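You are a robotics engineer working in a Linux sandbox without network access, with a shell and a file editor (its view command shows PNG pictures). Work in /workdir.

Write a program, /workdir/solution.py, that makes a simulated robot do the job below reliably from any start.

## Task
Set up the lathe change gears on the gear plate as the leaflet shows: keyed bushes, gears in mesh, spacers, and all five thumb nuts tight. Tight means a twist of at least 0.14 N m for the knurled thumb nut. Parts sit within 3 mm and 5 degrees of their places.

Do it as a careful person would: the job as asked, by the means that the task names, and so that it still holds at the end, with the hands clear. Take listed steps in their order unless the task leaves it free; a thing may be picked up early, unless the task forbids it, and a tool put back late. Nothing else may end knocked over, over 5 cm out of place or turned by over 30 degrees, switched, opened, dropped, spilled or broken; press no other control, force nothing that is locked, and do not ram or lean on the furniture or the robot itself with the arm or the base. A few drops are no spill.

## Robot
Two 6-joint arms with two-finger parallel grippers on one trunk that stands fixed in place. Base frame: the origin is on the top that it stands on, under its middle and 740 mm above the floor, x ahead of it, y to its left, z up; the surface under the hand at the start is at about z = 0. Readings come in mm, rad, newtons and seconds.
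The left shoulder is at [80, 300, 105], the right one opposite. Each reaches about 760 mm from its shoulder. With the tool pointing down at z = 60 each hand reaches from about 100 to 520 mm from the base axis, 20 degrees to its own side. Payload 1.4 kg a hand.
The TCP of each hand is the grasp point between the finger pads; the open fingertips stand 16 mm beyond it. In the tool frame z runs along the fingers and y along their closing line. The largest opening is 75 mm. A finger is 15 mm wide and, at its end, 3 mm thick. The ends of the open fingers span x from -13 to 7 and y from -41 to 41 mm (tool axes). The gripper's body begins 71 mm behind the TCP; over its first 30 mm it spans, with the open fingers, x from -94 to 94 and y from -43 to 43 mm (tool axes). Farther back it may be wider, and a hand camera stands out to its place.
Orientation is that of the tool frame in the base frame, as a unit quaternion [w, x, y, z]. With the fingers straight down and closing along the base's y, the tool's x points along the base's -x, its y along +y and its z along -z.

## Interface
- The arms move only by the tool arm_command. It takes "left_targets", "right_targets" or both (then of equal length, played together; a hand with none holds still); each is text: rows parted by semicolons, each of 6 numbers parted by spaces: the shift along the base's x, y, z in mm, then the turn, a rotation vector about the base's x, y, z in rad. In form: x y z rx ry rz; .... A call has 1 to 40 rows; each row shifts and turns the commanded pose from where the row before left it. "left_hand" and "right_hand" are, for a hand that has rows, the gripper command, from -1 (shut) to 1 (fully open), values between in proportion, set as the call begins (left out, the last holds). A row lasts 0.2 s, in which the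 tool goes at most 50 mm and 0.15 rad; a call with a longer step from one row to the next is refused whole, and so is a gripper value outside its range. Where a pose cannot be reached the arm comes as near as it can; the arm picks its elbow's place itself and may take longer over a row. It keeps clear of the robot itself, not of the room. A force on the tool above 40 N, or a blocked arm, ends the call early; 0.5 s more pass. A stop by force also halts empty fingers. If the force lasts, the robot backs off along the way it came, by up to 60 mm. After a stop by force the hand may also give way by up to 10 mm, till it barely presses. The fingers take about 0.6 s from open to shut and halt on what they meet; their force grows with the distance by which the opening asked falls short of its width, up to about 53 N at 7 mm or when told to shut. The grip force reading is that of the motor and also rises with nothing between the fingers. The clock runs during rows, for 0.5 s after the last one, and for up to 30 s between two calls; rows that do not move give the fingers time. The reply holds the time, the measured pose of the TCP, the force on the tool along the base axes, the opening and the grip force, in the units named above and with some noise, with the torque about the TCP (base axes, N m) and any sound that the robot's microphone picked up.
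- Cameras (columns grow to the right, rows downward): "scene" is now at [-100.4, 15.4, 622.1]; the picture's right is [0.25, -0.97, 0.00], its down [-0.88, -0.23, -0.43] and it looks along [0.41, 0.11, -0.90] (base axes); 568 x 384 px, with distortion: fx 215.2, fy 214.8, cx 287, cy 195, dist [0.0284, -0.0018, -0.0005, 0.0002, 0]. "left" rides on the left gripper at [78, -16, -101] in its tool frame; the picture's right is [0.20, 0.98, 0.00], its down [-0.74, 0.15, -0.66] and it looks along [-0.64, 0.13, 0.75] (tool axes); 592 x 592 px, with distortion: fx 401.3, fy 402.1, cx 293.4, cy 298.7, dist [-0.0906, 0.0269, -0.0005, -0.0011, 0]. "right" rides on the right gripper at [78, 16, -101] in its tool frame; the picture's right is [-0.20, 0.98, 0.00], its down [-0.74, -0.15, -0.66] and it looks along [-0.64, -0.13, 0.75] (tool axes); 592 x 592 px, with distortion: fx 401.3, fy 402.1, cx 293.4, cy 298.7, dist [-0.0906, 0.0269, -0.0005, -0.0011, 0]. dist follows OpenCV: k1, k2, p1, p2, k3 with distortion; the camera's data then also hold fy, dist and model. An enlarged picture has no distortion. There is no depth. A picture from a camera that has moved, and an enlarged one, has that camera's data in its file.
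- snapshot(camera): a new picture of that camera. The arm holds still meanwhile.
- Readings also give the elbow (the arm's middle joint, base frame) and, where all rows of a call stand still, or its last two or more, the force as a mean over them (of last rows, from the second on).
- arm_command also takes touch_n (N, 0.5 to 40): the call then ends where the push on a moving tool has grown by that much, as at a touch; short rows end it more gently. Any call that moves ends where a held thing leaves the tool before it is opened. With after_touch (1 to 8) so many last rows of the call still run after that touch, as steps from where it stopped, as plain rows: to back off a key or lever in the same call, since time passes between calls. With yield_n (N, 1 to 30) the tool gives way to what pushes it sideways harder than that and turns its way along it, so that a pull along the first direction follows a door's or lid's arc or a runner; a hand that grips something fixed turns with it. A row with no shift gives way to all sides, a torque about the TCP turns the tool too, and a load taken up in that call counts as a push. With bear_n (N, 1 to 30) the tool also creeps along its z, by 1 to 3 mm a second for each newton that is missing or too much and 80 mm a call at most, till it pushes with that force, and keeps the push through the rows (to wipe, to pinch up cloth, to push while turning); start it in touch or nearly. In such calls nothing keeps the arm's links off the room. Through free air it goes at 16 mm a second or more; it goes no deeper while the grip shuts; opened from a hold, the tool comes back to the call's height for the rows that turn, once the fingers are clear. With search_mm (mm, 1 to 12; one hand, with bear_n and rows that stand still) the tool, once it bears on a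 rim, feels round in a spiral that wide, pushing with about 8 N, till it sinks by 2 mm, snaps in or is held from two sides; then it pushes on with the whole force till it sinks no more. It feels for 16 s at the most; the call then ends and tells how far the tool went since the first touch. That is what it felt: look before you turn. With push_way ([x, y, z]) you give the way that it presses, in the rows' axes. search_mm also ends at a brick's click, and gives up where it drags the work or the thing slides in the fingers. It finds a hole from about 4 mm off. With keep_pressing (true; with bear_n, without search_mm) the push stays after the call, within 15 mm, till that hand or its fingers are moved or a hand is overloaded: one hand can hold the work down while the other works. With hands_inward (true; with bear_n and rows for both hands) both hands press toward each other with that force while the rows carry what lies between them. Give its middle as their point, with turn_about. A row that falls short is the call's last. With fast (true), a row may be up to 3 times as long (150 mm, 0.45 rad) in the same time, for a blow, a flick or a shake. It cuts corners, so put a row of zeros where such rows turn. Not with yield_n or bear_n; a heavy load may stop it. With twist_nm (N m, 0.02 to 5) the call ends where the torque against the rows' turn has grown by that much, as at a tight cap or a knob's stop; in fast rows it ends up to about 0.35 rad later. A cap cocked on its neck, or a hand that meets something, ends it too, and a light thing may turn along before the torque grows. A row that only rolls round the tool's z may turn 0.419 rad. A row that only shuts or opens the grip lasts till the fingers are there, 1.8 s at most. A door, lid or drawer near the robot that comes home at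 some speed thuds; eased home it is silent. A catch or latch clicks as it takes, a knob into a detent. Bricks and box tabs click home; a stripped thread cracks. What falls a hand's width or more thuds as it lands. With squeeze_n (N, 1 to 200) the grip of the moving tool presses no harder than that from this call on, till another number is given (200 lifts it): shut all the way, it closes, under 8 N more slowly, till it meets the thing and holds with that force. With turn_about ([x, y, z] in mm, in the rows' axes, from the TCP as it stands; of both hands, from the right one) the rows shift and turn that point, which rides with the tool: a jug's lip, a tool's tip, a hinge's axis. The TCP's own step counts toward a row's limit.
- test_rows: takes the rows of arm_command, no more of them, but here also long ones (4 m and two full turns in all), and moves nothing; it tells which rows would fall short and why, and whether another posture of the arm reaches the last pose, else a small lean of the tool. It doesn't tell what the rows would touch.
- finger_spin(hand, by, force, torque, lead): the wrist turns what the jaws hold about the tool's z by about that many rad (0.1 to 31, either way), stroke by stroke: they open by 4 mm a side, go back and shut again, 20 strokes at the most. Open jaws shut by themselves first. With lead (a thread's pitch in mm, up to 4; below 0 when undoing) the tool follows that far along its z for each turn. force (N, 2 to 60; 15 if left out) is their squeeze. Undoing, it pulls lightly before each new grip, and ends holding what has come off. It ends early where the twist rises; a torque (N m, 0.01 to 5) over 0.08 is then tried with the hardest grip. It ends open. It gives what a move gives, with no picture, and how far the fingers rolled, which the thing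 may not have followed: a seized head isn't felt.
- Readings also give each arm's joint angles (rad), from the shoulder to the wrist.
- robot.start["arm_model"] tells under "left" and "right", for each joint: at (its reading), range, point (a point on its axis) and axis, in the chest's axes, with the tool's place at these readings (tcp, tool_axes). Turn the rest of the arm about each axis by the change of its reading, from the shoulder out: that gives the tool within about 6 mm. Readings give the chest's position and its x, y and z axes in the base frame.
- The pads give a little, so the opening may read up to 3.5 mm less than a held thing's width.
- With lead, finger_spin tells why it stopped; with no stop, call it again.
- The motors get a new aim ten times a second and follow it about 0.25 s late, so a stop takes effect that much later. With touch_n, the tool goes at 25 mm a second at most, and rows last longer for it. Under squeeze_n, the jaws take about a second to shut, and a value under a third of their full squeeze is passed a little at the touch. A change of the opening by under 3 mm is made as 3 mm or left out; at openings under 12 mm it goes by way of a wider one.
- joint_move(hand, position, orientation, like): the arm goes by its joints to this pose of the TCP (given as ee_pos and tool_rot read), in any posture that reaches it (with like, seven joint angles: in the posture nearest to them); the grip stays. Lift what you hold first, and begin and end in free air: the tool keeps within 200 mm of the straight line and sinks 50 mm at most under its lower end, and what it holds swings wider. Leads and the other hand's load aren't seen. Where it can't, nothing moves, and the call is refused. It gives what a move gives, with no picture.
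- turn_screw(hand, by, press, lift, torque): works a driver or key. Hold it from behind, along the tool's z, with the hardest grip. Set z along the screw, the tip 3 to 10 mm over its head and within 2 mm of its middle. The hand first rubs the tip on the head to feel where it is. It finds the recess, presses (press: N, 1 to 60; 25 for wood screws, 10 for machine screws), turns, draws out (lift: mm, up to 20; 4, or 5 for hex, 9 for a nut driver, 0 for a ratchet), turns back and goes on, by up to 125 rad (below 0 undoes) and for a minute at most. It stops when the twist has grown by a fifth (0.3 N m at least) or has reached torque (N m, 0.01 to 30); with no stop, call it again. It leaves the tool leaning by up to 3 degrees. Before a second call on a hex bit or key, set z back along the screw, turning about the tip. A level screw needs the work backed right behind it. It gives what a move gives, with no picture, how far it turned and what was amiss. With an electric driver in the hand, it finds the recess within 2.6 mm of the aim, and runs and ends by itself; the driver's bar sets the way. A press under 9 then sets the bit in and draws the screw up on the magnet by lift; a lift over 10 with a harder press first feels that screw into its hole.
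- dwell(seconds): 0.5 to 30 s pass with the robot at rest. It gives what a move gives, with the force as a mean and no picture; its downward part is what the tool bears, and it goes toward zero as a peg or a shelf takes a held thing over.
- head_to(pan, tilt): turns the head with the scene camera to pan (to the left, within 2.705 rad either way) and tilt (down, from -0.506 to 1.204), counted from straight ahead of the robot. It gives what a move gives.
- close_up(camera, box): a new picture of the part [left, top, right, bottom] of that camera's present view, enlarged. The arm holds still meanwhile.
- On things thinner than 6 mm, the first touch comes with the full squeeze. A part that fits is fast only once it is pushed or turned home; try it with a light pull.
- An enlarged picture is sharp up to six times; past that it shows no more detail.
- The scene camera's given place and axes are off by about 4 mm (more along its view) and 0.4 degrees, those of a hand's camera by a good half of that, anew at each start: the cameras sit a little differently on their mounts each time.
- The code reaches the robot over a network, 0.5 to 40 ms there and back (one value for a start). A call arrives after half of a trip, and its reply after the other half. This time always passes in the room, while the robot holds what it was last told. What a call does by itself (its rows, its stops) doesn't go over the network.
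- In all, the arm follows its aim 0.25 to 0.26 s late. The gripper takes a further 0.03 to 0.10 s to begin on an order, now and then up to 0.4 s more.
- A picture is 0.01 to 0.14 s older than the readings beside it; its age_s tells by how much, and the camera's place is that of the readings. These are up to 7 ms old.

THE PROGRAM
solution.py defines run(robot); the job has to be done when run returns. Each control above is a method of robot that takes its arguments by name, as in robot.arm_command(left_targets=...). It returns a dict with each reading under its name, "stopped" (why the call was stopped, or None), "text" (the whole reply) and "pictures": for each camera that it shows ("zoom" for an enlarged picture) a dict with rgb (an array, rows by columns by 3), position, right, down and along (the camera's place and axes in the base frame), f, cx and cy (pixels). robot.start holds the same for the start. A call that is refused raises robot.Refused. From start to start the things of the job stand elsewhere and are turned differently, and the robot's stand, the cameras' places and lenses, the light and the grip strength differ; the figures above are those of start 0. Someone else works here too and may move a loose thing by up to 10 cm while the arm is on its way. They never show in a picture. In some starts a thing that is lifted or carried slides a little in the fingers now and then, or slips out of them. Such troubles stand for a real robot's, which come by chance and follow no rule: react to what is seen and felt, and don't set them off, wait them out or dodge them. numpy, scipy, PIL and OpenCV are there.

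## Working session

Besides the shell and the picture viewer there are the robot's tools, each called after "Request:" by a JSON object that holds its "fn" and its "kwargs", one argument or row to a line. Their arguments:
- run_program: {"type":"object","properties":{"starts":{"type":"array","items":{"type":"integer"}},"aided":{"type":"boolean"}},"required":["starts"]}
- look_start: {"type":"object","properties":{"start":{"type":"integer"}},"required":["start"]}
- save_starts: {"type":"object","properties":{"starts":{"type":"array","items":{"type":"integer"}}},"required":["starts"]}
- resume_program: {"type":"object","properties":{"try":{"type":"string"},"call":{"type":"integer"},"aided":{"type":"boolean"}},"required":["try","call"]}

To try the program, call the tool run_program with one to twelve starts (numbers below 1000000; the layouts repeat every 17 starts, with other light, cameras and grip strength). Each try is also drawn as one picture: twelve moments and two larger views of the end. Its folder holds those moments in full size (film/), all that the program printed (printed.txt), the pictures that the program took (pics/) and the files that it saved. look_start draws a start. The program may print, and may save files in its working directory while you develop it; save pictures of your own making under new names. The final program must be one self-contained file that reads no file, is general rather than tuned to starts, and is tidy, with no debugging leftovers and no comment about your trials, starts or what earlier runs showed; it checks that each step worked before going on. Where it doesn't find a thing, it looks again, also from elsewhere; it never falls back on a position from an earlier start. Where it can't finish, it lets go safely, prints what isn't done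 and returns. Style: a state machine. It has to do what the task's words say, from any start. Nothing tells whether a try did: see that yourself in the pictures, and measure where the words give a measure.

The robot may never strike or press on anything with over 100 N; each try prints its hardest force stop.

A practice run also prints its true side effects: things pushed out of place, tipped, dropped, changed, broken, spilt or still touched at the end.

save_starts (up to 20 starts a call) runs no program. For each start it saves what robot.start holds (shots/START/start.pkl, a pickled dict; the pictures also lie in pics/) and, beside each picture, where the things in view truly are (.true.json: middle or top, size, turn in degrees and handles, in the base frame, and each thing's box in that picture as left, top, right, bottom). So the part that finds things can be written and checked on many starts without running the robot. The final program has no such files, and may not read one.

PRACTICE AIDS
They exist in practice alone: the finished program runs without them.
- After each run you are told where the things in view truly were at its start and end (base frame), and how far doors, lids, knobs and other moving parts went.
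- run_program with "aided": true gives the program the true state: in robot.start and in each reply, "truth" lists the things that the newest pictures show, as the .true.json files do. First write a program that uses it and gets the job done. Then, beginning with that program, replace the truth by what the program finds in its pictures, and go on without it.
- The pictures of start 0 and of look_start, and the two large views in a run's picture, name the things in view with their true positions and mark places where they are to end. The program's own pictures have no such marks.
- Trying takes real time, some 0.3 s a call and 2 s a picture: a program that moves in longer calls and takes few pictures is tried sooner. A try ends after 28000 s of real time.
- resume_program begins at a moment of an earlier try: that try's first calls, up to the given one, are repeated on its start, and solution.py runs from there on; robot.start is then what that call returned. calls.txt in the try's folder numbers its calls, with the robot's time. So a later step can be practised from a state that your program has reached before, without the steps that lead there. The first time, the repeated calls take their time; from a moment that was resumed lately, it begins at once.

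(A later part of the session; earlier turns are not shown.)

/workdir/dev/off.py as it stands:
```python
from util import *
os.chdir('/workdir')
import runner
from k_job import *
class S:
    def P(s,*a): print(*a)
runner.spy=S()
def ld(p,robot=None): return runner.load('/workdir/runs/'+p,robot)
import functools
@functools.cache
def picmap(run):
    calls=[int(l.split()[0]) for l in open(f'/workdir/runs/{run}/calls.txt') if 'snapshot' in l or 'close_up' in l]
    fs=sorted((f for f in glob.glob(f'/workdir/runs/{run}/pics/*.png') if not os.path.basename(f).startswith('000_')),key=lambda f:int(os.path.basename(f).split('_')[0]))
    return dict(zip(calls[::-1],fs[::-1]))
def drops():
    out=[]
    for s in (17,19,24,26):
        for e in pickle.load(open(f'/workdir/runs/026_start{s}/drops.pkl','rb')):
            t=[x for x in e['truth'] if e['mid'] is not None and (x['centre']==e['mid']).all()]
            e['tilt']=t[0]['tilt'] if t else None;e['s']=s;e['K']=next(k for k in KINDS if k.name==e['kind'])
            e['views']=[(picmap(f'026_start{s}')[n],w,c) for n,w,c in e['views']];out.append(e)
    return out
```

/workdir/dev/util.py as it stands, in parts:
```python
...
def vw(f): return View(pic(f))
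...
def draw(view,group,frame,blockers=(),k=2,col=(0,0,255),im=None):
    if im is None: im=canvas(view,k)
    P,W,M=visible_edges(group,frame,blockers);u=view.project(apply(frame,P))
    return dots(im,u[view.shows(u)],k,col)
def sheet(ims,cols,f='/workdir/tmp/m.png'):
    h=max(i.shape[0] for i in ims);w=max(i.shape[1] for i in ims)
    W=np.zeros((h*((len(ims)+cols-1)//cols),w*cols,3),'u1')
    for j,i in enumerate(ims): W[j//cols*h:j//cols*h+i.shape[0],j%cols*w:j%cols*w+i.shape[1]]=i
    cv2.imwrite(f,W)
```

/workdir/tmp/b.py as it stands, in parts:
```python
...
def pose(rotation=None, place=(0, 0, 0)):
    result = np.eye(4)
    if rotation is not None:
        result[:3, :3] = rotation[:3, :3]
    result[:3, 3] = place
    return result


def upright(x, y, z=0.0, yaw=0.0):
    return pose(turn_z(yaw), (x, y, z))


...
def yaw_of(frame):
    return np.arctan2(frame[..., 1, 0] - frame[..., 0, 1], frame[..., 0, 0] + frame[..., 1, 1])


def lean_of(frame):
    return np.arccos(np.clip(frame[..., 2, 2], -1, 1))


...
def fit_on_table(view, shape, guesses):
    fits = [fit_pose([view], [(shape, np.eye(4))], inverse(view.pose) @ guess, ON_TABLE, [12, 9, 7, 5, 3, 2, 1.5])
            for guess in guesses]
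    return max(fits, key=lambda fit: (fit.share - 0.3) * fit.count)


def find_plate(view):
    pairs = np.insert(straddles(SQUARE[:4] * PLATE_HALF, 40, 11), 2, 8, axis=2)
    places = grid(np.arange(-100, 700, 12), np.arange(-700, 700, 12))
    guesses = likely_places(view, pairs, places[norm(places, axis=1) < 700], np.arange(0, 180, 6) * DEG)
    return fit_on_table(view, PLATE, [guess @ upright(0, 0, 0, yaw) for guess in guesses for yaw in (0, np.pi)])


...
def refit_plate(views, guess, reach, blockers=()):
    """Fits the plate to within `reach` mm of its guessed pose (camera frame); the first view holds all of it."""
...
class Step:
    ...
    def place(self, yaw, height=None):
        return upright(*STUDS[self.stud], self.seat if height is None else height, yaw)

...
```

View /workdir/tmp/m.png

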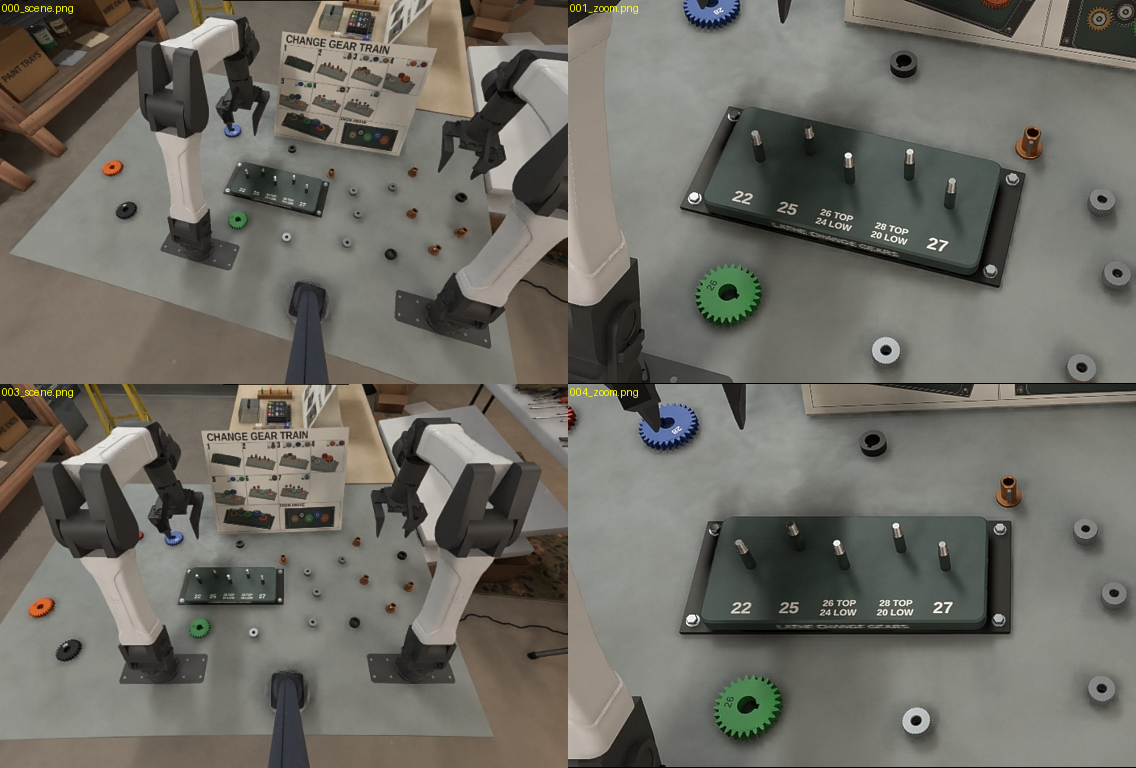

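```bash
cd /workdir; cat src/k_job.py
```

```text
from j_stud import *
# ---------------------------------------------------------------- the job

DETOUR = 2.5              # the effort of setting a part down and taking it again
NO_GAIN = 100.0           # the effort of setting it down so that it is no easier to take
TIGHT_PLAY = 6.0          # by how much the fingers open wider than a part where there is little room
PINCH_PLAY, PINCH_ROOM = 4.0, -1.5
PATIENCE = 8              # setbacks that one step may have


@dataclass
class Plan:
    """A way to get hold of a loose part."""
    effort: float
    hand: Hand
    part: Part
    grasp: np.ndarray         # the tool's pose in the part's frame
    span: float               # its width between the fingers
    opening: float
    stages: int = 1           # how often it has to be set down before it can go on its stud
    way: np.ndarray = None    # how far the part is slid over the table, instead of being lifted
    room: float = 1.0         # the least room round the hand; below nought it may brush what stands by

    @property
    def tool(self):
        return self.part.pose @ self.grasp


def best_of(plans):
    return min((plan for plan in plans if np.isfinite(plan.effort)), key=lambda plan: plan.effort, default=None)


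class Job:
    """A state machine: each state is a method that gives the next state, or None at the end."""

    def __init__(self, robot):
        self.robot, self.bench = robot, Bench()
        self.head = Head(robot, self.bench)
        self.hands = self.bench.arms = [Hand(robot, side, self.bench) for side in ("left", "right")]
        self.steps = list(STEPS)
        self.hand = self.plan = None
        self.fittings = {}        # for each hand
        self.lost_at = {}         # for each kind of part, where one last went missing
        self.setbacks = self.looks = self.takes = 0
        self.key_known = False
        self.state = self.find_fixtures

    def run(self):
        while self.state:
            checkpoint(self)  #D
            try:
                self.state = self.state()
            except Exception as setback:
                if not isinstance(setback, Setback): import traceback; note(traceback.format_exc())  #D
                print(f"Setback: {setback}")
                note('SETBACK', setback)  #D
                self.setbacks += 1
                self.state = self.recover if self.setbacks < PATIENCE else self.give_up
        print("Not done: " + ", ".join(map(str, self.steps)) if self.steps else "The gear train is set up.")

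    # ---- helpers

    @property
    def step(self):
        return self.steps[0]

    @property
    def wanted(self):
        return Counter(step.kind for step in self.steps)

    @property
    def missing(self):
        return self.wanted - Counter(part.kind for part in self.bench.loose)

    def use(self, hand):
        """Makes this the working hand; the other one gets out of its way."""
        for other in self.hands:
            if other is not hand:
                other.park()
        self.hand = hand
        if not hand.calibrated:
            hand.calibrate()

    def hands_near(self, point, bonus=0.0):
        """Both hands, the one nearer to a point first. The working hand counts as nearer by the bonus."""
        return sorted(self.hands, key=lambda hand: norm(hand.linkage.base - point[:2]) - bonus * (hand is self.hand))

    def lose(self, part):
        """Strikes a part from the loose ones. It will be sought round its place, unless that was a mere surmise."""
        self.bench.loose.remove(part)
        if not part.surmised:
            self.lost_at[part.kind] = part.middle

    def views_of_stud(self):
        """Brings the hand that is nearest to the plate to one view of the step's stud after the other."""
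        stack = self.bench.stacks[self.step.stud]
        place = self.bench.plate @ (stack[0].pose if stack else self.step.place(0))
        self.use(self.hands_near(self.bench.plate[:3, 3])[0])
        tools = self.hand.viewpoints(raised(place, 20)[:3, 3], 52, 10)
        drawbacks = np.cos(hand_heading(tools) - yaw_of(place)) + 0.2 / self.hand.leeway(tools)
        drawbacks += 4 * abs(tools[:, 2, 2] + np.cos(0.25))
        for tool in tools[np.argsort(drawbacks)][::12]:
            self.hand.travel(raised(tool, 15 * bool(self.takes)))
            self.hand.grip(FULL_OPENING)
            self.hand.see_plate()
            yield

    def gather_with(self, hand, spot):
        self.use(hand)
        if hand.hover_over(spot):
            gather_parts(self.bench, hand.look(spot, 160), hand.camera, spot, self.wanted)

    def look_closer(self):
        """Looks with the hands at what looked somewhat like a missing part."""
        spots = []
        for part in sorted(self.bench.doubtful, key=lambda part: -part.merit):
            new = all(norm(part.middle - spot) > 30 for spot in spots)
            if new and len(spots) < 8 and self.missing[part.kind] and self.bench.on_table([part.middle], -150)[0]:
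                spots.append(part.middle)
                self.gather_with(self.hands_near(part.middle)[0], part.middle)
        self.bench.doubtful.clear()

    def look_behind(self):
        """Looks with the hands where the arms and the mast hide the table from the head."""
        for hand in self.hands_near(self.bench.plate[:3, 3]):
            base = np.r_[hand.linkage.base, 0]
            away = unit(base - MAST[-1, :3] * (0.7, 1, 0))
            for spot in (base + 150 * away, base + 330 * away, base * (0, 0.2, 0) - (100, 0, 0)):
                if self.missing:
                    self.gather_with(hand, spot)

    def comb(self, near):
        """Looks closely with the hands, from a point outward, for the step's part that has fallen."""
        kind, heights = self.step.kind, np.arange(10, 75, 5)
        spots = grid(*[np.arange(-400, 401, 40)] * 2) @ turn_z(self.setbacks)[:2, :2]
        spots = spots[np.argsort(norm(spots, axis=1))[:100 + 50 * min(self.setbacks, 4)]] + near[:2]
        free = np.array([self.bench.room(at_height(at_height(spots, z), 6)[:, None]) > 0 for z in heights])
        spots = np.c_[spots, heights[free.argmax(0)]][free.any(0)]
        while len(spots):
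            hands = self.hands_near(spots[0], 150)
            hand = next((hand for hand in hands if len(hand.viewpoints(spots[0], 170, 25))), None)
            if hand:
                self.use(hand)
            spots = hand.comb(kind, spots) if hand and hand.hover_over(spots[0]) else spots[1:]

    def takings(self, part, skip=None, play=FINGER_PLAY):
        """Each hand's best plan to grip a part."""
        if not part.stands:
            yield from self.liftings(part, play)
            return
        grasps, span = grasps_of(part.kind), part.kind.width
        if self.bench.over_stud(part):
            grasps = grasps[tilt_of(grasps) < 0.1]
        onward = {hand: self.fittings[hand].effort(grasps) for hand in self.hands}
        detour = min(efforts.min() for efforts in onward.values()) + DETOUR
        for hand in self.hands:
            efforts = hand.effort(part.pose @ grasps, span + play, skip or part) + hand.misgivings(part.pose @ grasps)
            efforts += np.minimum(onward[hand], detour) + 0.2 * (hand is not self.hand)
            if part.kind is BUSH:
                efforts += 0.4 * np.cos(hand_heading(grasps)) + 3 * (abs(np.sin(hand_heading(grasps))) > 0.55)
            best = efforts.argmin()
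            yield Plan(efforts[best], hand, part, grasps[best], span, span + play, int(onward[hand][best] >= detour))

    def liftings(self, part, play):
        """Plans to grip a fallen part so that it can be set down as nearly upright as may be."""
        for (grasps, span), hand in itertools.product(fallen_grasps(part, play), self.hands):
            tools, marks = part.pose @ grasps, landing_marks(grasps).min(1)
            efforts = self.lifting_effort(hand, part, tools, span + play) + 6 * marks + 5 * abs(tools[:, 2, 1])
            best = efforts.argmin()
            yield Plan(efforts[best], hand, part, grasps[best], span, span + play, 1 + int(marks[best] / 2))

    def pinchings(self, part):
        """Plans to get a part out of a tight spot."""
        for (grasps, span), hand in itertools.product(pinches_of(part), self.hands):
            efforts = self.lifting_effort(hand, part, part.pose @ grasps, span + PINCH_PLAY, PINCH_ROOM)
            efforts += 3 * abs(np.sin(2 * np.arccos(np.clip(grasps[:, 2, 1], -1, 1))))
            efforts += 0.15 * norm(grasps[:, :3] @ np.r_[PAD, 1] - part.kind.middle, axis=1)
            best = efforts.argmin()
            yield Plan(efforts[best], hand, part, grasps[best], span, span + PINCH_PLAY, 3, room=PINCH_ROOM)

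    def lifting_effort(self, hand, part, tools, opening, room=1.0):
        efforts = hand.effort(tools, opening, part, room) + hand.misgivings(tools)
        efforts += 4 * self.bench.hidden(part, (tools @ hand.mount)[:, :3, 3])
        return efforts + 30 * tilt_of(tools) * (part.stands or self.bench.over_stud(part))

    def drags(self, part):
        """Plans to slide a part to where it can be gripped. The steeper the finger, the better it hooks."""
        kind, presses = part.kind, presses_of(part.kind)
        rim = at_height(at_height(ring(kind.radius - 2, 12), 3), 2)
        for way in at_height(np.vstack([ring(length, 12) for length in (40, 100)]), 0):
            places = np.array([shifted(part.pose, share * way) for share in np.linspace(0, 1, 7)])
            rooms = self.bench.room(carried(places, rim), part)
            clear = rooms.min() >= min(rooms[0] - 1, 4) and self.bench.on_table(places[-1:, :3, 3], 0)[0]
            if clear and (taking := best_of(self.takings(Part(kind, places[-1]), part))):
                for hand in self.hands:
                    efforts = np.max([hand.effort(place @ presses, PRESS_OPENING, part) for place in places[::2]], 0)
                    efforts += taking.effort + hand.misgivings(part.pose @ presses) + 25 * (1 + presses[:, 2, 2])
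                    yield Plan(efforts.min(), hand, part, presses[efforts.argmin()], 0, PRESS_OPENING, way=way)

    def shiftings(self, part):
        """Plans to get a standing part away from where it can't be gripped well."""
        yield from self.pinchings(part)
        yield from self.drags(part)

    def free_place(self):
        """A pose on the table for the held part, as nearly upright as may be."""
        marks = landing_marks(inverse(self.hand.hold))
        place = first_of(self.landing(LANDING_TILTS[k], marks[k]) for k in np.argsort(marks))
        if place is None:
            raise Setback(f"there is no free place for the {self.hand.held.kind.name}")
        return place

    def landing(self, tilt, mark):
        """Where the hand, so tilted, can set its part down so that it is easier to take; None if nowhere."""
        hand, kind, grasp = self.hand, self.hand.held.kind, inverse(self.hand.hold)
        attitude = pose(hand_poses(0 * UP, 0, tilt) @ hand.hold)
        lowest = np.vstack([kind.outline(attitude), apply(attitude @ grasp, FINGER_BACK[:3])])[:, 2].min()
        spots = at_height(grid(np.arange(0, 520, 20), np.arange(-520, 520, 20)), 0)
        room = self.bench.room(at_height(spots + 5 * UP, kind.radius)[:, None])
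        reaches = {other: abs(norm(spots[:, :2] - other.linkage.base, axis=1) - 300) / 100 for other in self.hands}
        builder = min(self.hands, key=lambda other: self.fittings[other].effort(grasps_of(kind)).min())
        drawbacks = reaches[hand] ** 2 + reaches[builder] ** 2 + 60 / np.clip(room, 1, 60)
        drawbacks[(room < 14) | ~self.bench.on_table(spots, kind.radius)] = np.inf
        best, least = None, np.inf
        for spot in spots[np.argsort(drawbacks)][:min(np.isfinite(drawbacks).sum(), 120):3]:
            places = np.array([upright(*spot[:2], -lowest, yaw) @ attitude for yaw in ALL_ROUND[::2]])
            efforts = hand.effort(places @ grasp, hand.span + FINGER_PLAY) + hand.misgivings(places @ grasp)
            for place, effort in zip(places, efforts):
                if effort < least:
                    plan = best_of(self.takings(Part(kind, kind.resting(place))))
                    effort += plan.effort if plan and plan.stages <= mark / 2 else NO_GAIN
                    best, least = (place, effort) if effort < least else (best, least)
            if least < NO_GAIN:
                break
        return best

    # ---- states

    def find_fixtures(self):
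        for pan in (0.0, 0.6, -0.6, 1.2, -1.2):
            if self.head.find_fixtures():
                return self.clear_view
            self.head.turn(pan, 1.0)
        print("The gear plate or the leaflet is not to be seen.")
        return None

    def clear_view(self):
        for hand in self.hands:
            hand.park()
        self.head.calibrate()
        return self.survey

    def survey(self):
        """Seeks the parts that are still needed and whose places aren't known."""
        kind, known = self.step.kind, set(self.bench.loose)
        near = self.lost_at.get(kind, self.bench.plate[:3, 3])
        for aside in (None, 1.7, -1.7, 0.0):
            if self.missing:
                for hand in self.hands:
                    hand.park(ahead=aside is not None)
                self.head.search(self.wanted, near, aside)
            if aside is None:
                if self.missing[kind] and kind in self.lost_at:
                    self.comb(near)
                self.look_behind()
        self.look_closer()
        for part in set(self.bench.loose) - known:
            part.upset = part.surmised = part.kind in self.lost_at
        if self.missing[kind] == self.wanted[kind]:
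            raise Setback(f"no {kind.name} is to be seen")
        return self.begin_step

    def begin_step(self):
        self.fittings = {hand: Fitting(hand, self.step) for hand in self.hands}
        self.looks, self.key_known = 0, self.step.kind in (BUSH, NUT)
        return self.choose

    def read_key(self):
        """Looks which way the key of the step's bush points, if possible from the key's own side."""
        bush = self.bench.stacks[self.step.stud][0]
        for clearness, slant in ((1.3, 1.1), (1.3, 1.5), (0.8, np.pi)):
            seen = first_of(self.hand.see_placed(bush, key=clearness) for _ in self.views_of_stud())
            if seen is not None:
                note(' key', wrap(yaw_of(seen) - yaw_of(bush.pose)) / DEG, heading_of((inverse(self.hand.plate @ seen) @ self.hand.camera)[:2, 3]) / DEG)  #D
                bush.pose = upright(*bush.pose[:3, 3], yaw_of(seen))
                if abs(heading_of((inverse(self.hand.plate @ seen) @ self.hand.camera)[:2, 3])) < slant:
                    self.key_known = True
                    return self.choose
        raise Setback(f"the key on stud {self.step.stud + 1} doesn't show")

    def choose(self):
        """Picks the part, the hand and the grasp."""
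        parts = [part for part in self.bench.loose if part.kind is self.step.kind]
        if not parts:
            return self.survey
        astray = [part for part in parts if not part.stands or part.pose[2, 3] > 4]
        gripping = [self.takings, partial(self.takings, play=TIGHT_PLAY)]
        options = [plans(part) for part in astray for plans in (*gripping, self.pinchings)]
        options += [itertools.chain(*(plans(part) for part in parts if part not in astray))
                    for plans in (*gripping, self.shiftings)]
        self.plan = next(filter(None, map(best_of, options)), None)
        if not self.plan:
            for part in sorted(parts, key=astray.count):
                self.lose(part)
            raise Setback(f"no {self.step.kind.name} is within reach")
        if not self.key_known and self.plan.part not in astray:
            return self.read_key
        p = self.plan; note(' choice', p.hand.side, '%.1f' % p.effort, p.stages, p.way, p.part.middle, p.hand.linkage.angles(p.tool), 'tilt %.2f lean %d' % (tilt_of(p.tool), lean_of(p.part.pose) / DEG), p.span, p.opening)  #D
        self.use(self.plan.hand)
        return self.approach

    def approach(self):
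        """Goes above the part and looks how it really lies."""
        hand, plan, part = self.hand, self.plan, self.plan.part
        self.looks += 1
        if self.looks > 20:
            raise Setback(f"there is no good way to take the {part.kind.name}")
        hand.tried.append(plan.tool)
        hand.grip(min(plan.opening, hand.opening))
        if not hand.try_travel(drawn_back(plan.tool, HOVER), plan.tool):
            note(' refused')  #D
            hand.tried.append(plan.tool)
            return self.choose
        hand.grip(plan.opening)
        place = hand.see_loose(part)
        if place is None:
            return self.forget
        before = part.pose
        self.bench.lay(part, place)
        change = offset(part.pose, before)
        if norm(change[:2]) > 6 or norm(change[3:]) > 6 * DEG:
            hand.tried.pop()
            return self.choose
        (effort,) = hand.effort(plan.tool[None], plan.opening, part, plan.room - 2)
        if np.isinf(effort) or not hand.admits([plan.tool]):
            return self.choose
        return self.take if plan.way is None else self.drag

    def drag(self):
        self.hand.drag(self.plan.part, self.plan.grasp, self.plan.way)
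        return self.choose

    def forget(self):
        self.lose(self.plan.part)
        raise Setback(f"the {self.step.kind.name} is not where it was")

    def take(self):
        self.takes += 1
        if self.takes > 2 * PATIENCE:
            return self.give_up
        if not self.hand.take(self.plan.part, self.plan.grasp, self.plan.span, pinch=self.plan.room < 0):
            return self.forget
        self.hand.tried.pop()
        if self.plan.stages or not self.key_known:
            return self.set_aside
        self.hand.see_held()
        fits = np.isfinite(self.fittings[self.hand].effort(inverse(self.hand.hold)[None])[0])
        return self.put_on if fits else self.set_aside

    def set_aside(self):
        place = self.free_place()
        note(' aside', place[:3, 3], round(lean_of(place) / DEG), tilt_of(place @ inverse(self.hand.hold)))  #D
        self.hand.put_down(place)
        return self.choose

    def put_on(self):
        fitting = self.fittings[self.hand]
        fitting.put_on()
        if self.step.kind is NUT:
            return self.screw_down
        if self.step.seat == UPPER and self.steps[1].mate == self.step.stud:
            fitting.turn_for(self.steps[1])
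        return self.release

    def screw_down(self):
        self.fittings[self.hand].screw_down()
        return self.release

    def release(self):
        self.hand.let_go()
        self.hand.grip(FULL_OPENING)
        self.hand.see_plate()
        return self.check

    def check(self):
        """Looks whether the step's part is on its stud, and whether it is home."""
        hand, step, fitting = self.hand, self.step, self.fittings[self.hand]
        sights = (hand.see_placed(Part(step.kind, step.place(fitting.yaw, height)), 6, lean)
                  for lean in (0.01, 0.15) for height in np.arange(step.seat, STUD_TOP, 8))
        seen = first_of(seen for seen in sights if seen is not None and norm(seen[:2, 3] - STUDS[step.stud]) < 2.5)
        if seen is None:
            return self.survey
        note('PLACED', step, deg(offset(seen, step.place(fitting.yaw))))  #D
        above = seen[2, 3] - step.seat
        if step.kind is NUT and lean_of(seen) < 5 * DEG and (above > 2.5 or not fitting.tight):
            fitting.take_up_again(seen[2, 3])
            return self.screw_down
        if abs(above) > 2.5:
            self.bench.lay(Part(step.kind, hand.plate @ seen), hand.plate @ seen)
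            raise Setback(f"the {step} is not home")
        stack = self.bench.stacks[step.stud]
        stack.append(Part(step.kind, step.place(yaw_of(seen))))
        if step.kind.keyed:
            stack[0].pose = step.place(yaw_of(seen), PLATE_TOP)
        self.steps.pop(0)
        self.setbacks = self.takes = 0
        return self.begin_step if self.steps else self.retire

    def recover(self):
        """Frees the working hand, and finds out what has become of the step's part."""
        if self.hand is None:
            return self.clear_view
        if self.hand.held:
            self.lost_at[self.step.kind], self.hand.held.upset = self.hand.tool[:3, 3], True
        self.hand.back_off()
        if self.hand.held:
            self.hand.put_down(self.free_place())
        if self.missing[self.step.kind] and self.takes:
            next(self.views_of_stud())
            return self.check
        return self.survey

    def give_up(self):
        """Lets go of what is held as gently as can still be done."""
        hand = self.hand or self.hands[0]
        with suppress(Exception):
            hand.back_off()
        with suppress(Exception):
            if hand.held:
                hand.put_down(self.free_place())
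        with suppress(Exception):
            if hand.held:
                hand.play(hand.line(raised(hand.tool, -hand.tool[2, 3]), 4), touch_n=10)
                hand.let_go()
        return self.retire

    def retire(self):
        for hand in self.hands:
            with suppress(Exception):
                hand.park()
        with suppress(Exception):
            self.head.turn(self.head.bearing(self.bench.plate[:3, 3]), 1.05)
        return None


def run(robot):
    Job(robot).run()
```

```bash
cd /workdir; cat src/c_vision.py; cat dev/util.py; sed -n 1,80p src/d_parts.py
```

```text
from b_shape import *
# ---------------------------------------------------------------- fitting shapes to pictures


class View:
    """A picture with its lens. `pose` is the camera's pose as the robot reads it."""

    def __init__(self, picture):
        self.rgb = np.ascontiguousarray(picture["rgb"], np.uint8)
        self.size = np.array(self.rgb.shape[1::-1])
        self.focal = np.array([picture["f"], picture.get("fy", picture["f"])])
        self.centre = np.array([picture["cx"], picture["cy"]]) - 0.5
        self.dist = np.array(picture.get("dist", np.zeros(5)), float)
        axes = np.c_[picture["right"], picture["down"], picture["along"]]
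        self.pose = pose(nearest_rotation(axes), picture["position"])
        self.tone = cv2.GaussianBlur(np.log(self.rgb + np.float32(25)) * 100, (0, 0), 0.8)
        self.clear = np.ones(self.rgb.shape[:2], np.uint8)
        self.maps = {}

    def project(self, points):
        """Pixels of points that are given in the camera's frame."""
        flat = np.clip(points[..., :2] / np.maximum(points[..., 2:], 1.0), -3, 3)
        x, y = flat[..., 0], flat[..., 1]
        k1, k2, p1, p2, k3 = self.dist
        r2 = np.minimum(x * x + y * y, 4.0)
        gain = 1 + r2 * (k1 + r2 * (k2 + r2 * k3))
        bent = np.stack([x * gain + 2 * p1 * x * y + p2 * (r2 + 2 * x * x),
                         y * gain + 2 * p2 * x * y + p1 * (r2 + 2 * y * y)], -1)
        return bent * self.focal + self.centre

    def box_round(self, point, radius):
        """The part of the picture that holds a ball round a point (camera frame), for enlarging."""
        half = np.clip(radius * self.focal[0] * norm(point) / point[2] ** 2 / self.size.min(), 1 / 12, 0.5)
        middle = np.clip(self.project(point), half * self.size, (1 - half) * self.size)
        return [int(value) for value in np.r_[middle - half * self.size, middle + half * self.size]]

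    def cover(self, points, margin=1):
        """Marks as hidden what lies behind the body that these points (camera frame) span."""
        if points[:, 2].max() > 1:
            hull = cv2.convexHull(np.round(self.project(points)).astype(np.int32))
            cv2.fillConvexPoly(self.clear, hull, 0)
            cv2.polylines(self.clear, [hull], True, 0, margin)

    def shows(self, pixels, border=4):
        inside = ((pixels >= border) & (pixels < self.size - 1 - border)).all(-1)
        cells = np.clip(np.round(pixels), 0, self.size - 1).astype(int)
        return inside & (self.clear[cells[..., 1], cells[..., 0]] > 0)

    def sample(self, pixels, image=None):
        flat = np.asarray(pixels, np.float32).reshape(-1, 2)
        padded = np.resize(flat, (len(flat) // 1000 + 1, 1000, 2))
        values = cv2.remap(self.tone if image is None else image, padded, None,
                           cv2.INTER_LINEAR, borderMode=cv2.BORDER_REPLICATE)
        values = values.reshape(padded.size // 2, -1)
        return values[:len(flat)].reshape(*np.shape(pixels)[:-1], values.shape[1])

    def trace(self, points, ways):
        """Pixels of edge points (camera frame) and the edges' normals there."""
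        pixels = self.project(points)
        along = unit(self.project(points + 0.05 * ways) - pixels)
        return pixels, along[..., ::-1] * (-1, 1)

    def contrast(self, pixels, normals, width=1.2):
        """How surely, from 0 to 1, an edge with this normal passes through each pixel."""
        along = normals[..., ::-1] * (-1, 1)
        across, beside = (norm(self.sample(pixels + width * way) - self.sample(pixels - width * way),
                               axis=-1) for way in (normals, along))
        return np.maximum(across - beside, 0) / (across + beside + 12)

    def edge_maps(self, shrink):
        """For eight directions of the normal: how well each pixel of a smaller copy suits it."""
        if shrink not in self.maps:
            small = cv2.resize(self.tone, None, fx=1 / shrink, fy=1 / shrink, interpolation=cv2.INTER_AREA)
            slope = (cv2.Sobel(small, -1, 1, 0) + 1j * cv2.Sobel(small, -1, 0, 1)) / 4
            doubled = (slope ** 2).sum(-1)
            doubled /= abs(doubled) + 8.0 ** 2
            doubled *= cv2.resize(self.clear, small.shape[1::-1], interpolation=cv2.INTER_NEAREST)
            self.maps[shrink] = [(doubled * np.exp(-0.25j * np.pi * k)).real.astype(np.float32)
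                                 for k in range(8)]
        return self.maps[shrink]

    def match(self, pixels, normals, shrink, reach, evenly=False):
        """How well the edges suit the picture at each shift of up to `reach` shrunk pixels.

        With `evenly`, only that half of the directions counts which suits it least.
        """
        maps = self.edge_maps(shrink)
        rows, columns = maps[0].shape
        kinds = np.round(np.arctan2(normals[:, 1], normals[:, 0]) * 8 / np.pi).astype(int) % 8
        corners = np.round((pixels + 0.5) / shrink - 0.5).astype(int) - reach
        side = 2 * reach + 1
        sums = np.zeros((8, side, side), np.float32)
        for (x, y), kind in zip(corners.tolist(), kinds.tolist()):
            left, top, right, bottom = max(x, 0), max(y, 0), min(x + side, columns), min(y + side, rows)
            if right > left and bottom > top:
                sums[kind, top - y:bottom - y, left - x:right - x] += maps[kind][top:bottom, left:right]
        halves = np.float32((np.arange(8) + np.arange(8 if evenly else 1)[:, None]) % 8 < (4 if evenly else 8))
        counts = np.maximum(halves @ np.bincount(kinds, minlength=8), 20 if evenly else 1)
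        return np.tensordot(np.float32(halves / counts[:, None]), sums, 1).min(0)

    def steps_near(self, pixels, normals, reach, count=4):
        """The strongest steps in tone along each normal: their distances and their weights."""
        spacing = max(1.0, reach / 14)
        offsets = np.arange(-np.ceil(reach / spacing) - 2, np.ceil(reach / spacing) + 3) * spacing
        lines = pixels[:, None] + offsets[:, None] * normals[:, None]
        along = (normals[:, ::-1] * (-1, 1))[:, None]
        tones = np.mean([self.sample(lines + k * along) for k in (-1.5, 0, 1.5)], 0)
        slopes = norm(tones[:, 2:] - tones[:, :-2], axis=-1)
        before, here, after = slopes[:, :-2], slopes[:, 1:-1], slopes[:, 2:]
        peaks = np.where((here > before) & (here >= after), here, 0)
        fine = 0.5 * (before - after) / np.minimum(before - 2 * here + after, -1e-6)
        best = np.argsort(-peaks, axis=1)[:, :count]
        peaks = np.maximum(np.take_along_axis(peaks, best, 1) - 3, 0)
        places = offsets[2:-2][best] + spacing * np.clip(np.take_along_axis(fine, best, 1), -1, 1)
        return places, peaks / (peaks + 10) * np.sqrt(peaks / (peaks[:, :1] + 1e-6))


@dataclass
class Fit:
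    pose: np.ndarray          # the thing in the camera's frame
    weight: np.ndarray        # what the pictures tell of a small step of it (inverse covariance)
    share: float              # the share of its visible edges that were found
    count: int                # how many edge points were in view
    likeness: float = 0.0     # how well the directions of its edges agree with the picture
    key: float = 0.0          # how clearly its key or keyway shows

    @property
    def merit(self):
        return self.share + self.likeness


def visible_edges(group, frame, blockers=(), room=0.5, marked=False):
    """The edges of a group of (shape, pose) that the camera sees with some room round them."""
    eye = inverse(frame)[:3, 3]
    found = []
    for shape, place in group:
        points, ways, rooms = shape.edges(apply(inverse(place), eye))
        found.append((apply(place, points), ways @ place[:3, :3].T, rooms, shape.marks))
    points, ways, rooms, marks = (np.concatenate(column) for column in zip(*found))
    seen = (rooms > room) & (norm(np.cross(ways, unit(points - eye)), axis=1) > 0.2)
    if marked:
        seen &= marks
    for shape, place in itertools.chain(group, blockers):
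        back = inverse(place)
        seen[seen] = ~shape.hides(apply(back, points[seen]), apply(back, eye))
    return points[seen], ways[seen], marks[seen]


def fit_pose(views, group, start, spread, reaches, blockers=(), prior=None):
    """Moves a group of shapes from `start` (camera frame) until its edges lie on those in the views.

    `spread` says how far it may be from `prior` along and about its own axes; `reaches` are the
    distances within which edges are sought, pass by pass.
    """
    frame, prior = start, start if prior is None else prior
    stiffness = np.diag(np.asarray(spread, float) ** -2.0)
    weight, found, count = np.zeros((6, 6)), 0.0, 0
    for reach in reaches:
        points, ways, _ = visible_edges(group, frame, blockers, 1.2 * reach)
        seen = apply(frame, points)
        sets = []
        for view in views:
            pixels, normals = view.trace(seen, ways @ frame[:3, :3].T)
            ok = view.shows(pixels) & (seen[:, 2] > 20)
            if ok.sum() > 3:
                scale = view.focal[0] / np.median(seen[ok, 2])
                span = max(reach * scale, 2.5)
                steps = view.steps_near(pixels[ok], normals[ok], span)
                sets.append((view, points[ok], pixels[ok], normals[ok], *steps, span, scale))
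        for narrowing in (0.6, 0.45, 0.35, 0.28):
            weight, pull, found, count = np.zeros((6, 6)), np.zeros(6), 0.0, 0
            for view, own, pixels, normals, places, strengths, span, scale in sets:
                seen = apply(frame, own)
                now = view.project(seen)
                misses = places - ((now - pixels) * normals).sum(1)[:, None]
                odds = strengths * np.exp(-0.5 * (misses / (narrowing * span)) ** 2)
                total = odds.sum(1) + 1e-9
                miss = (odds * misses).sum(1) / total
                trust = total / (total + 0.25) / (0.6 ** 2 + (0.08 * scale) ** 2)
                slope = np.stack([((view.project(seen + 0.01 * axis) - now) * normals).sum(1) / 0.01
                                  for axis in frame[:3, :3].T], 1)
                rows = np.c_[slope, np.cross(own, slope)]
                weight += rows.T @ (rows * trust[:, None])
                pull += rows.T @ (trust * miss)
                close = abs(misses) < max(0.9, 0.22 * scale)
                found += (close & (strengths > 0.15)).any(1).sum()
                count += len(own)
            drift = step_of(inverse(prior) @ frame)
            frame = frame @ nudge(np.linalg.solve(weight + stiffness, 1.3 * pull - stiffness @ drift))
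    return Fit(frame, weight, found / max(count, 1), count)


def seek(view, group, frame, reach, grain=0.6, blockers=(), evenly=False):
    """Slides a group's picture by up to `reach` mm to where it suits best: (score, frame)."""
    points, ways, marks = visible_edges(group, frame, blockers, grain)
    seen = apply(frame, points[~marks])
    pixels, normals = view.trace(seen, ways[~marks] @ frame[:3, :3].T)
    near = (abs(pixels - view.size / 2) < view.size).all(1)
    if near.sum() < 10:
        return 0.0, frame
    middle = np.median(seen[near], 0)
    scale = view.focal[0] / middle[2]
    shrink = max(1, round(grain * scale))
    cells = int(np.ceil(reach * scale / shrink))
    scores = cv2.GaussianBlur(view.match(pixels[near], normals[near], shrink, cells, evenly), (0, 0), 0.7)
    shift = (np.array(np.unravel_index(scores.argmax(), scores.shape))[::-1] - cells) * shrink
    swing = np.cross(unit(middle), unit(middle + np.r_[shift / scale, 0]))
    return float(scores.max()), pose(turn(swing)) @ frame


def mark_scores(view, shape, frame, yaws, blockers=()):
    """How well the key or keyway suits the picture with the part turned by each yaw."""
    scores = []
    for yaw in yaws:
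        points, ways, _ = visible_edges([(shape, pose(turn_z(yaw)))], frame, blockers, marked=True)
        pixels, normals = view.trace(apply(frame, points), ways @ frame[:3, :3].T)
        ok = view.shows(pixels)
        width = max(1.2, 0.25 * view.focal[0] / frame[2, 3])
        scores.append((view.contrast(pixels[ok], normals[ok], width) - 0.12).sum() / np.sqrt(ok.sum() + 8))
    return np.array(scores)


def take_in(values, doubt, miss, fit, vague=(0.6,) * 3 + (0.15 * DEG,) * 3):
    """Better values, and their covariance, after a sighting: they should bring the step `miss(values)` to nought."""
    noise = np.linalg.inv(fit.weight + 1e-6 * np.eye(6)) * 9 + np.diag(np.square(vague))
    better = values
    for _ in range(2):
        now = miss(better)
        slope = np.transpose([(miss(better + step) - now) / 1e-4 for step in 1e-4 * np.eye(len(values))])
        gain = doubt @ slope.T @ np.linalg.inv(slope @ doubt @ slope.T + noise)
        better = values - gain @ (now - slope @ (better - values))
    return better, doubt - gain @ slope @ doubt
import sys,json,pickle,glob,os,time
sys.path[:0]=['/workdir/src','/workdir/dev']
from c_vision import *
np.set_printoptions(precision=2,suppress=True,linewidth=200)
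I=np.eye(4)
def deg(x): return np.r_[x[:3],x[3:]/DEG]
def pic(f):
    p=json.load(open(f[:-4]+'.json'));p['rgb']=cv2.imread(f)[:,:,::-1];return p
def vw(f): return View(pic(f))
def start(i): return pickle.load(open(f'/workdir/shots/{i}/start.pkl','rb'))
def canvas(view,k=2): return cv2.resize((255*(view.rgb[:,:,::-1]/255.)**.7).astype('u1'),None,fx=k,fy=k,interpolation=cv2.INTER_CUBIC)
def dots(im,u,k=2,col=(0,0,255),r=14):
    for a in u: cv2.circle(im,tuple(np.round(((a+.5)*k-.5)*16).astype(int)),r,col,-1,cv2.LINE_AA,4)
    return im
def draw(view,group,frame,blockers=(),k=2,col=(0,0,255),im=None):
    if im is None: im=canvas(view,k)
    P,W,M=visible_edges(group,frame,blockers);u=view.project(apply(frame,P))
    return dots(im,u[view.shows(u)],k,col)
def sheet(ims,cols,f='/workdir/tmp/m.png'):
    h=max(i.shape[0] for i in ims);w=max(i.shape[1] for i in ims)
    W=np.zeros((h*((len(ims)+cols-1)//cols),w*cols,3),'u1')
    for j,i in enumerate(ims): W[j//cols*h:j//cols*h+i.shape[0],j%cols*w:j%cols*w+i.shape[1]]=i
    cv2.imwrite(f,W)
from c_vision import *
# ---------------------------------------------------------------- the kit

PLATE_HALF = np.array([149.5, 61.7])
PLATE_TOP = 22.0
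SHOULDER = 49.2
STUD_TOP = 60.6
STUDS = np.array([(-90.5, 0.95), (-47.91, 20.8), (-3.5, 0.09), (47.2, 18.57), (89.79, -1.28)])
FLANGE = 4.0
BUSH_HEIGHT = 27.0
GEAR_HEIGHT = 11.0
NUT_HEIGHT = 15.0
LEAFLET_SIZE = np.array([420.0, 297.0])
LEAFLET_LEAN = 30 * DEG
LEAFLET_DEPTH = 190.0
SQUARE = np.array([(-1, -1), (1, -1), (1, 1), (-1, 1), (-1, -1)])
BOLTS = SQUARE[:4] * (139.05, 50.12) + (0, 1.93)


def plate_shape():
    shape = Shape((153, 66), 0.25)
    foot = SQUARE * PLATE_HALF + (0, 1.93)
    corners = SQUARE * (117.38, 47.46)
    side = [(0, 7.1), (10.69, 7.1), (10.69, PLATE_TOP - 2.2), (8.64, PLATE_TOP), (0, PLATE_TOP)]
    quarters = [((k + 2) * np.pi / 2, (k + 3) * np.pi / 2) for k in range(4)]
    shape.fill(foot, 4.7)
    for k, bolt in enumerate(BOLTS):
        shape.straight(foot[k], foot[k + 1], [(-9, 0.9), (0, 0.9), (0, 4.7), (-2, 4.7)], (50, 22)[k % 2])
        shape.straight(corners[k], corners[k + 1], side, (44, 20)[k % 2])
        shape.round(side, 6, corners[k], *quarters[k])
        shape.round([(12, 6.4), (6.37, 6.4), (5, 6.4)], 14, bolt)
        shape.fill(ring(4.6, 12) + bolt, 11)
    for radius, z in side[2:4]:
        shape.fill(np.vstack([ring(radius, 8, *quarters[k]) + corners[k] for k in range(4)]), z)
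    for stud in STUDS:
        shape.round([(0, PLATE_TOP), (4.84, PLATE_TOP), (4.84, SHOULDER - 0.6), (3, STUD_TOP), (0, STUD_TOP)],
                    16, stud)
        shape.cone((4.84, PLATE_TOP), (4.84, SHOULDER), 8, stud)
        shape.fill(ring(4.84, 24) + stud, SHOULDER - 0.6)
        shape.fill(ring(3.9, 24) + stud, STUD_TOP - 1)
    return shape.finish()


def on_leaflet(points):
    """Places on the leaflet's face, counted from the middle of its lower edge, in the leaflet's frame."""
    return np.asarray(points, float) @ [(1, 0, 0), (0, np.sin(LEAFLET_LEAN), np.cos(LEAFLET_LEAN))] + 3 * UP


LEAFLET_FACE = (SQUARE[:4] + (0, 1)) * LEAFLET_SIZE / 2
LEAFLET_PRINT = np.array([[(19, 9), (185, 9), (185, 78), (19, 78)],
                          [(-187.5, 38), (-29.5, 9.5), (-13.5, 54.5), (-169, 83.5)],
                          [(-197, 220), (-113, 205), (-105.5, 228), (-186.5, 244.5)],
                          [(-196, 275), (92, 275), (92, 294), (-196, 294)]])


def leaflet_shape():
    shape = Shape((1, 1), 1)
    for outline in (LEAFLET_FACE, *LEAFLET_PRINT[:3]):
        shape.wire(on_leaflet(outline[[0, 1, 2, 3, 0]]), 8)
    return shape.finish()


def add_keyed_bore(shape, radius, wall):
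    half, depth = 2.32, radius + 2.54
    gap = np.arcsin(half / radius)
    mouth = radius * np.cos(gap)
    shape.round([(wall, 0), (radius, 0), (radius, GEAR_HEIGHT), (wall, GEAR_HEIGHT)], 40,
                first=gap + 0.08, last=2 * np.pi - gap - 0.08)
    keyway = [(mouth, -half), (depth, -half), (depth, half), (mouth, half)]
    for start, end, count in zip(keyway, keyway[1:], (4, 6, 4)):
        shape.straight(start, end, [(0, 0), (0, GEAR_HEIGHT), (3, GEAR_HEIGHT)], count, mark=True)
    shape.fill(ring(radius, 48), -1)
    shape.fill(keyway, -1)


def spacer_shape():
    shape = Shape((15, 15), 0.1)
    shape.round([(8, 0), (13.92, 0), (13.92, GEAR_HEIGHT), (8, GEAR_HEIGHT)], 60)
    shape.cone((13.92, 0), (13.92, GEAR_HEIGHT), 5)
    shape.fill(ring(13.92, 64), GEAR_HEIGHT)
```

```bash
cd /workdir/dev; cat > t_.py <<'E'
from off import *
ims=[]
for w,z in (('000_scene','001_zoom'),('003_scene','004_zoom')):
    W=vw(f'runs/033_start86/pics/{w}.png');Z=vw(f'runs/033_start86/pics/{z}.png')
    p=find_plate(W);place=W.pose@p.pose;print(p.share,p.count,place[:3,3],yaw_of(place)/DEG)
    for g in (place,place@upright(0,0,0,np.pi)):
        q=fit_on_table(Z,PLATE,[g]);pl=Z.pose@q.pose;print('  ',q.share,q.count,pl[:3,3],yaw_of(pl)/DEG)
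        r=refit_plate([Z],q.pose,25);pl=Z.pose@r.pose;print('    free',r.share,r.count,pl[:3,3],yaw_of(pl)/DEG,lean_of(pl)/DEG)
    q=fit_on_table(Z,PLATE,[place,place@upright(0,0,0,np.pi)])
    ims.append(draw(Z,[(PLATE,I)],q.pose))
sheet(ims,1)
E
python t_.py; grep -n "plate" ../runs/033_start86/replies.txt | head -3 | cut -c1-400
```

```text
0.691437802907916 619 [287.86 158.8   -0.11] -89.9557702533431
   0.5 622 [289.12 159.03  -0.68] -89.95349959324427
    free 0.8064085447263017 749 [293.81 160.37  -9.05] -89.89457767554296 0.03706692988327689
   0.4472843450479233 626 [288.8  160.21  -0.35] 90.01378346329872
    free 0.5674603174603174 756 [293.24 160.4   -8.02] 89.87863914614776 0.5421158334719036
0.6645468998410174 629 [288.31 157.65  -0.1 ] -89.93848694509167
   0.5087440381558028 629 [289.68 158.07  -0.62] -89.95972297322223
    free 0.7724935732647815 778 [294.37 159.6   -8.93] -89.88753001370789 0.029822935120013307
   0.44568690095846647 626 [289.55 159.25  -0.31] 89.96851881487436
    free 0.5712451861360719 779 [294.1  159.64  -8.17] 90.01761952488343 0.43877992163951257
```

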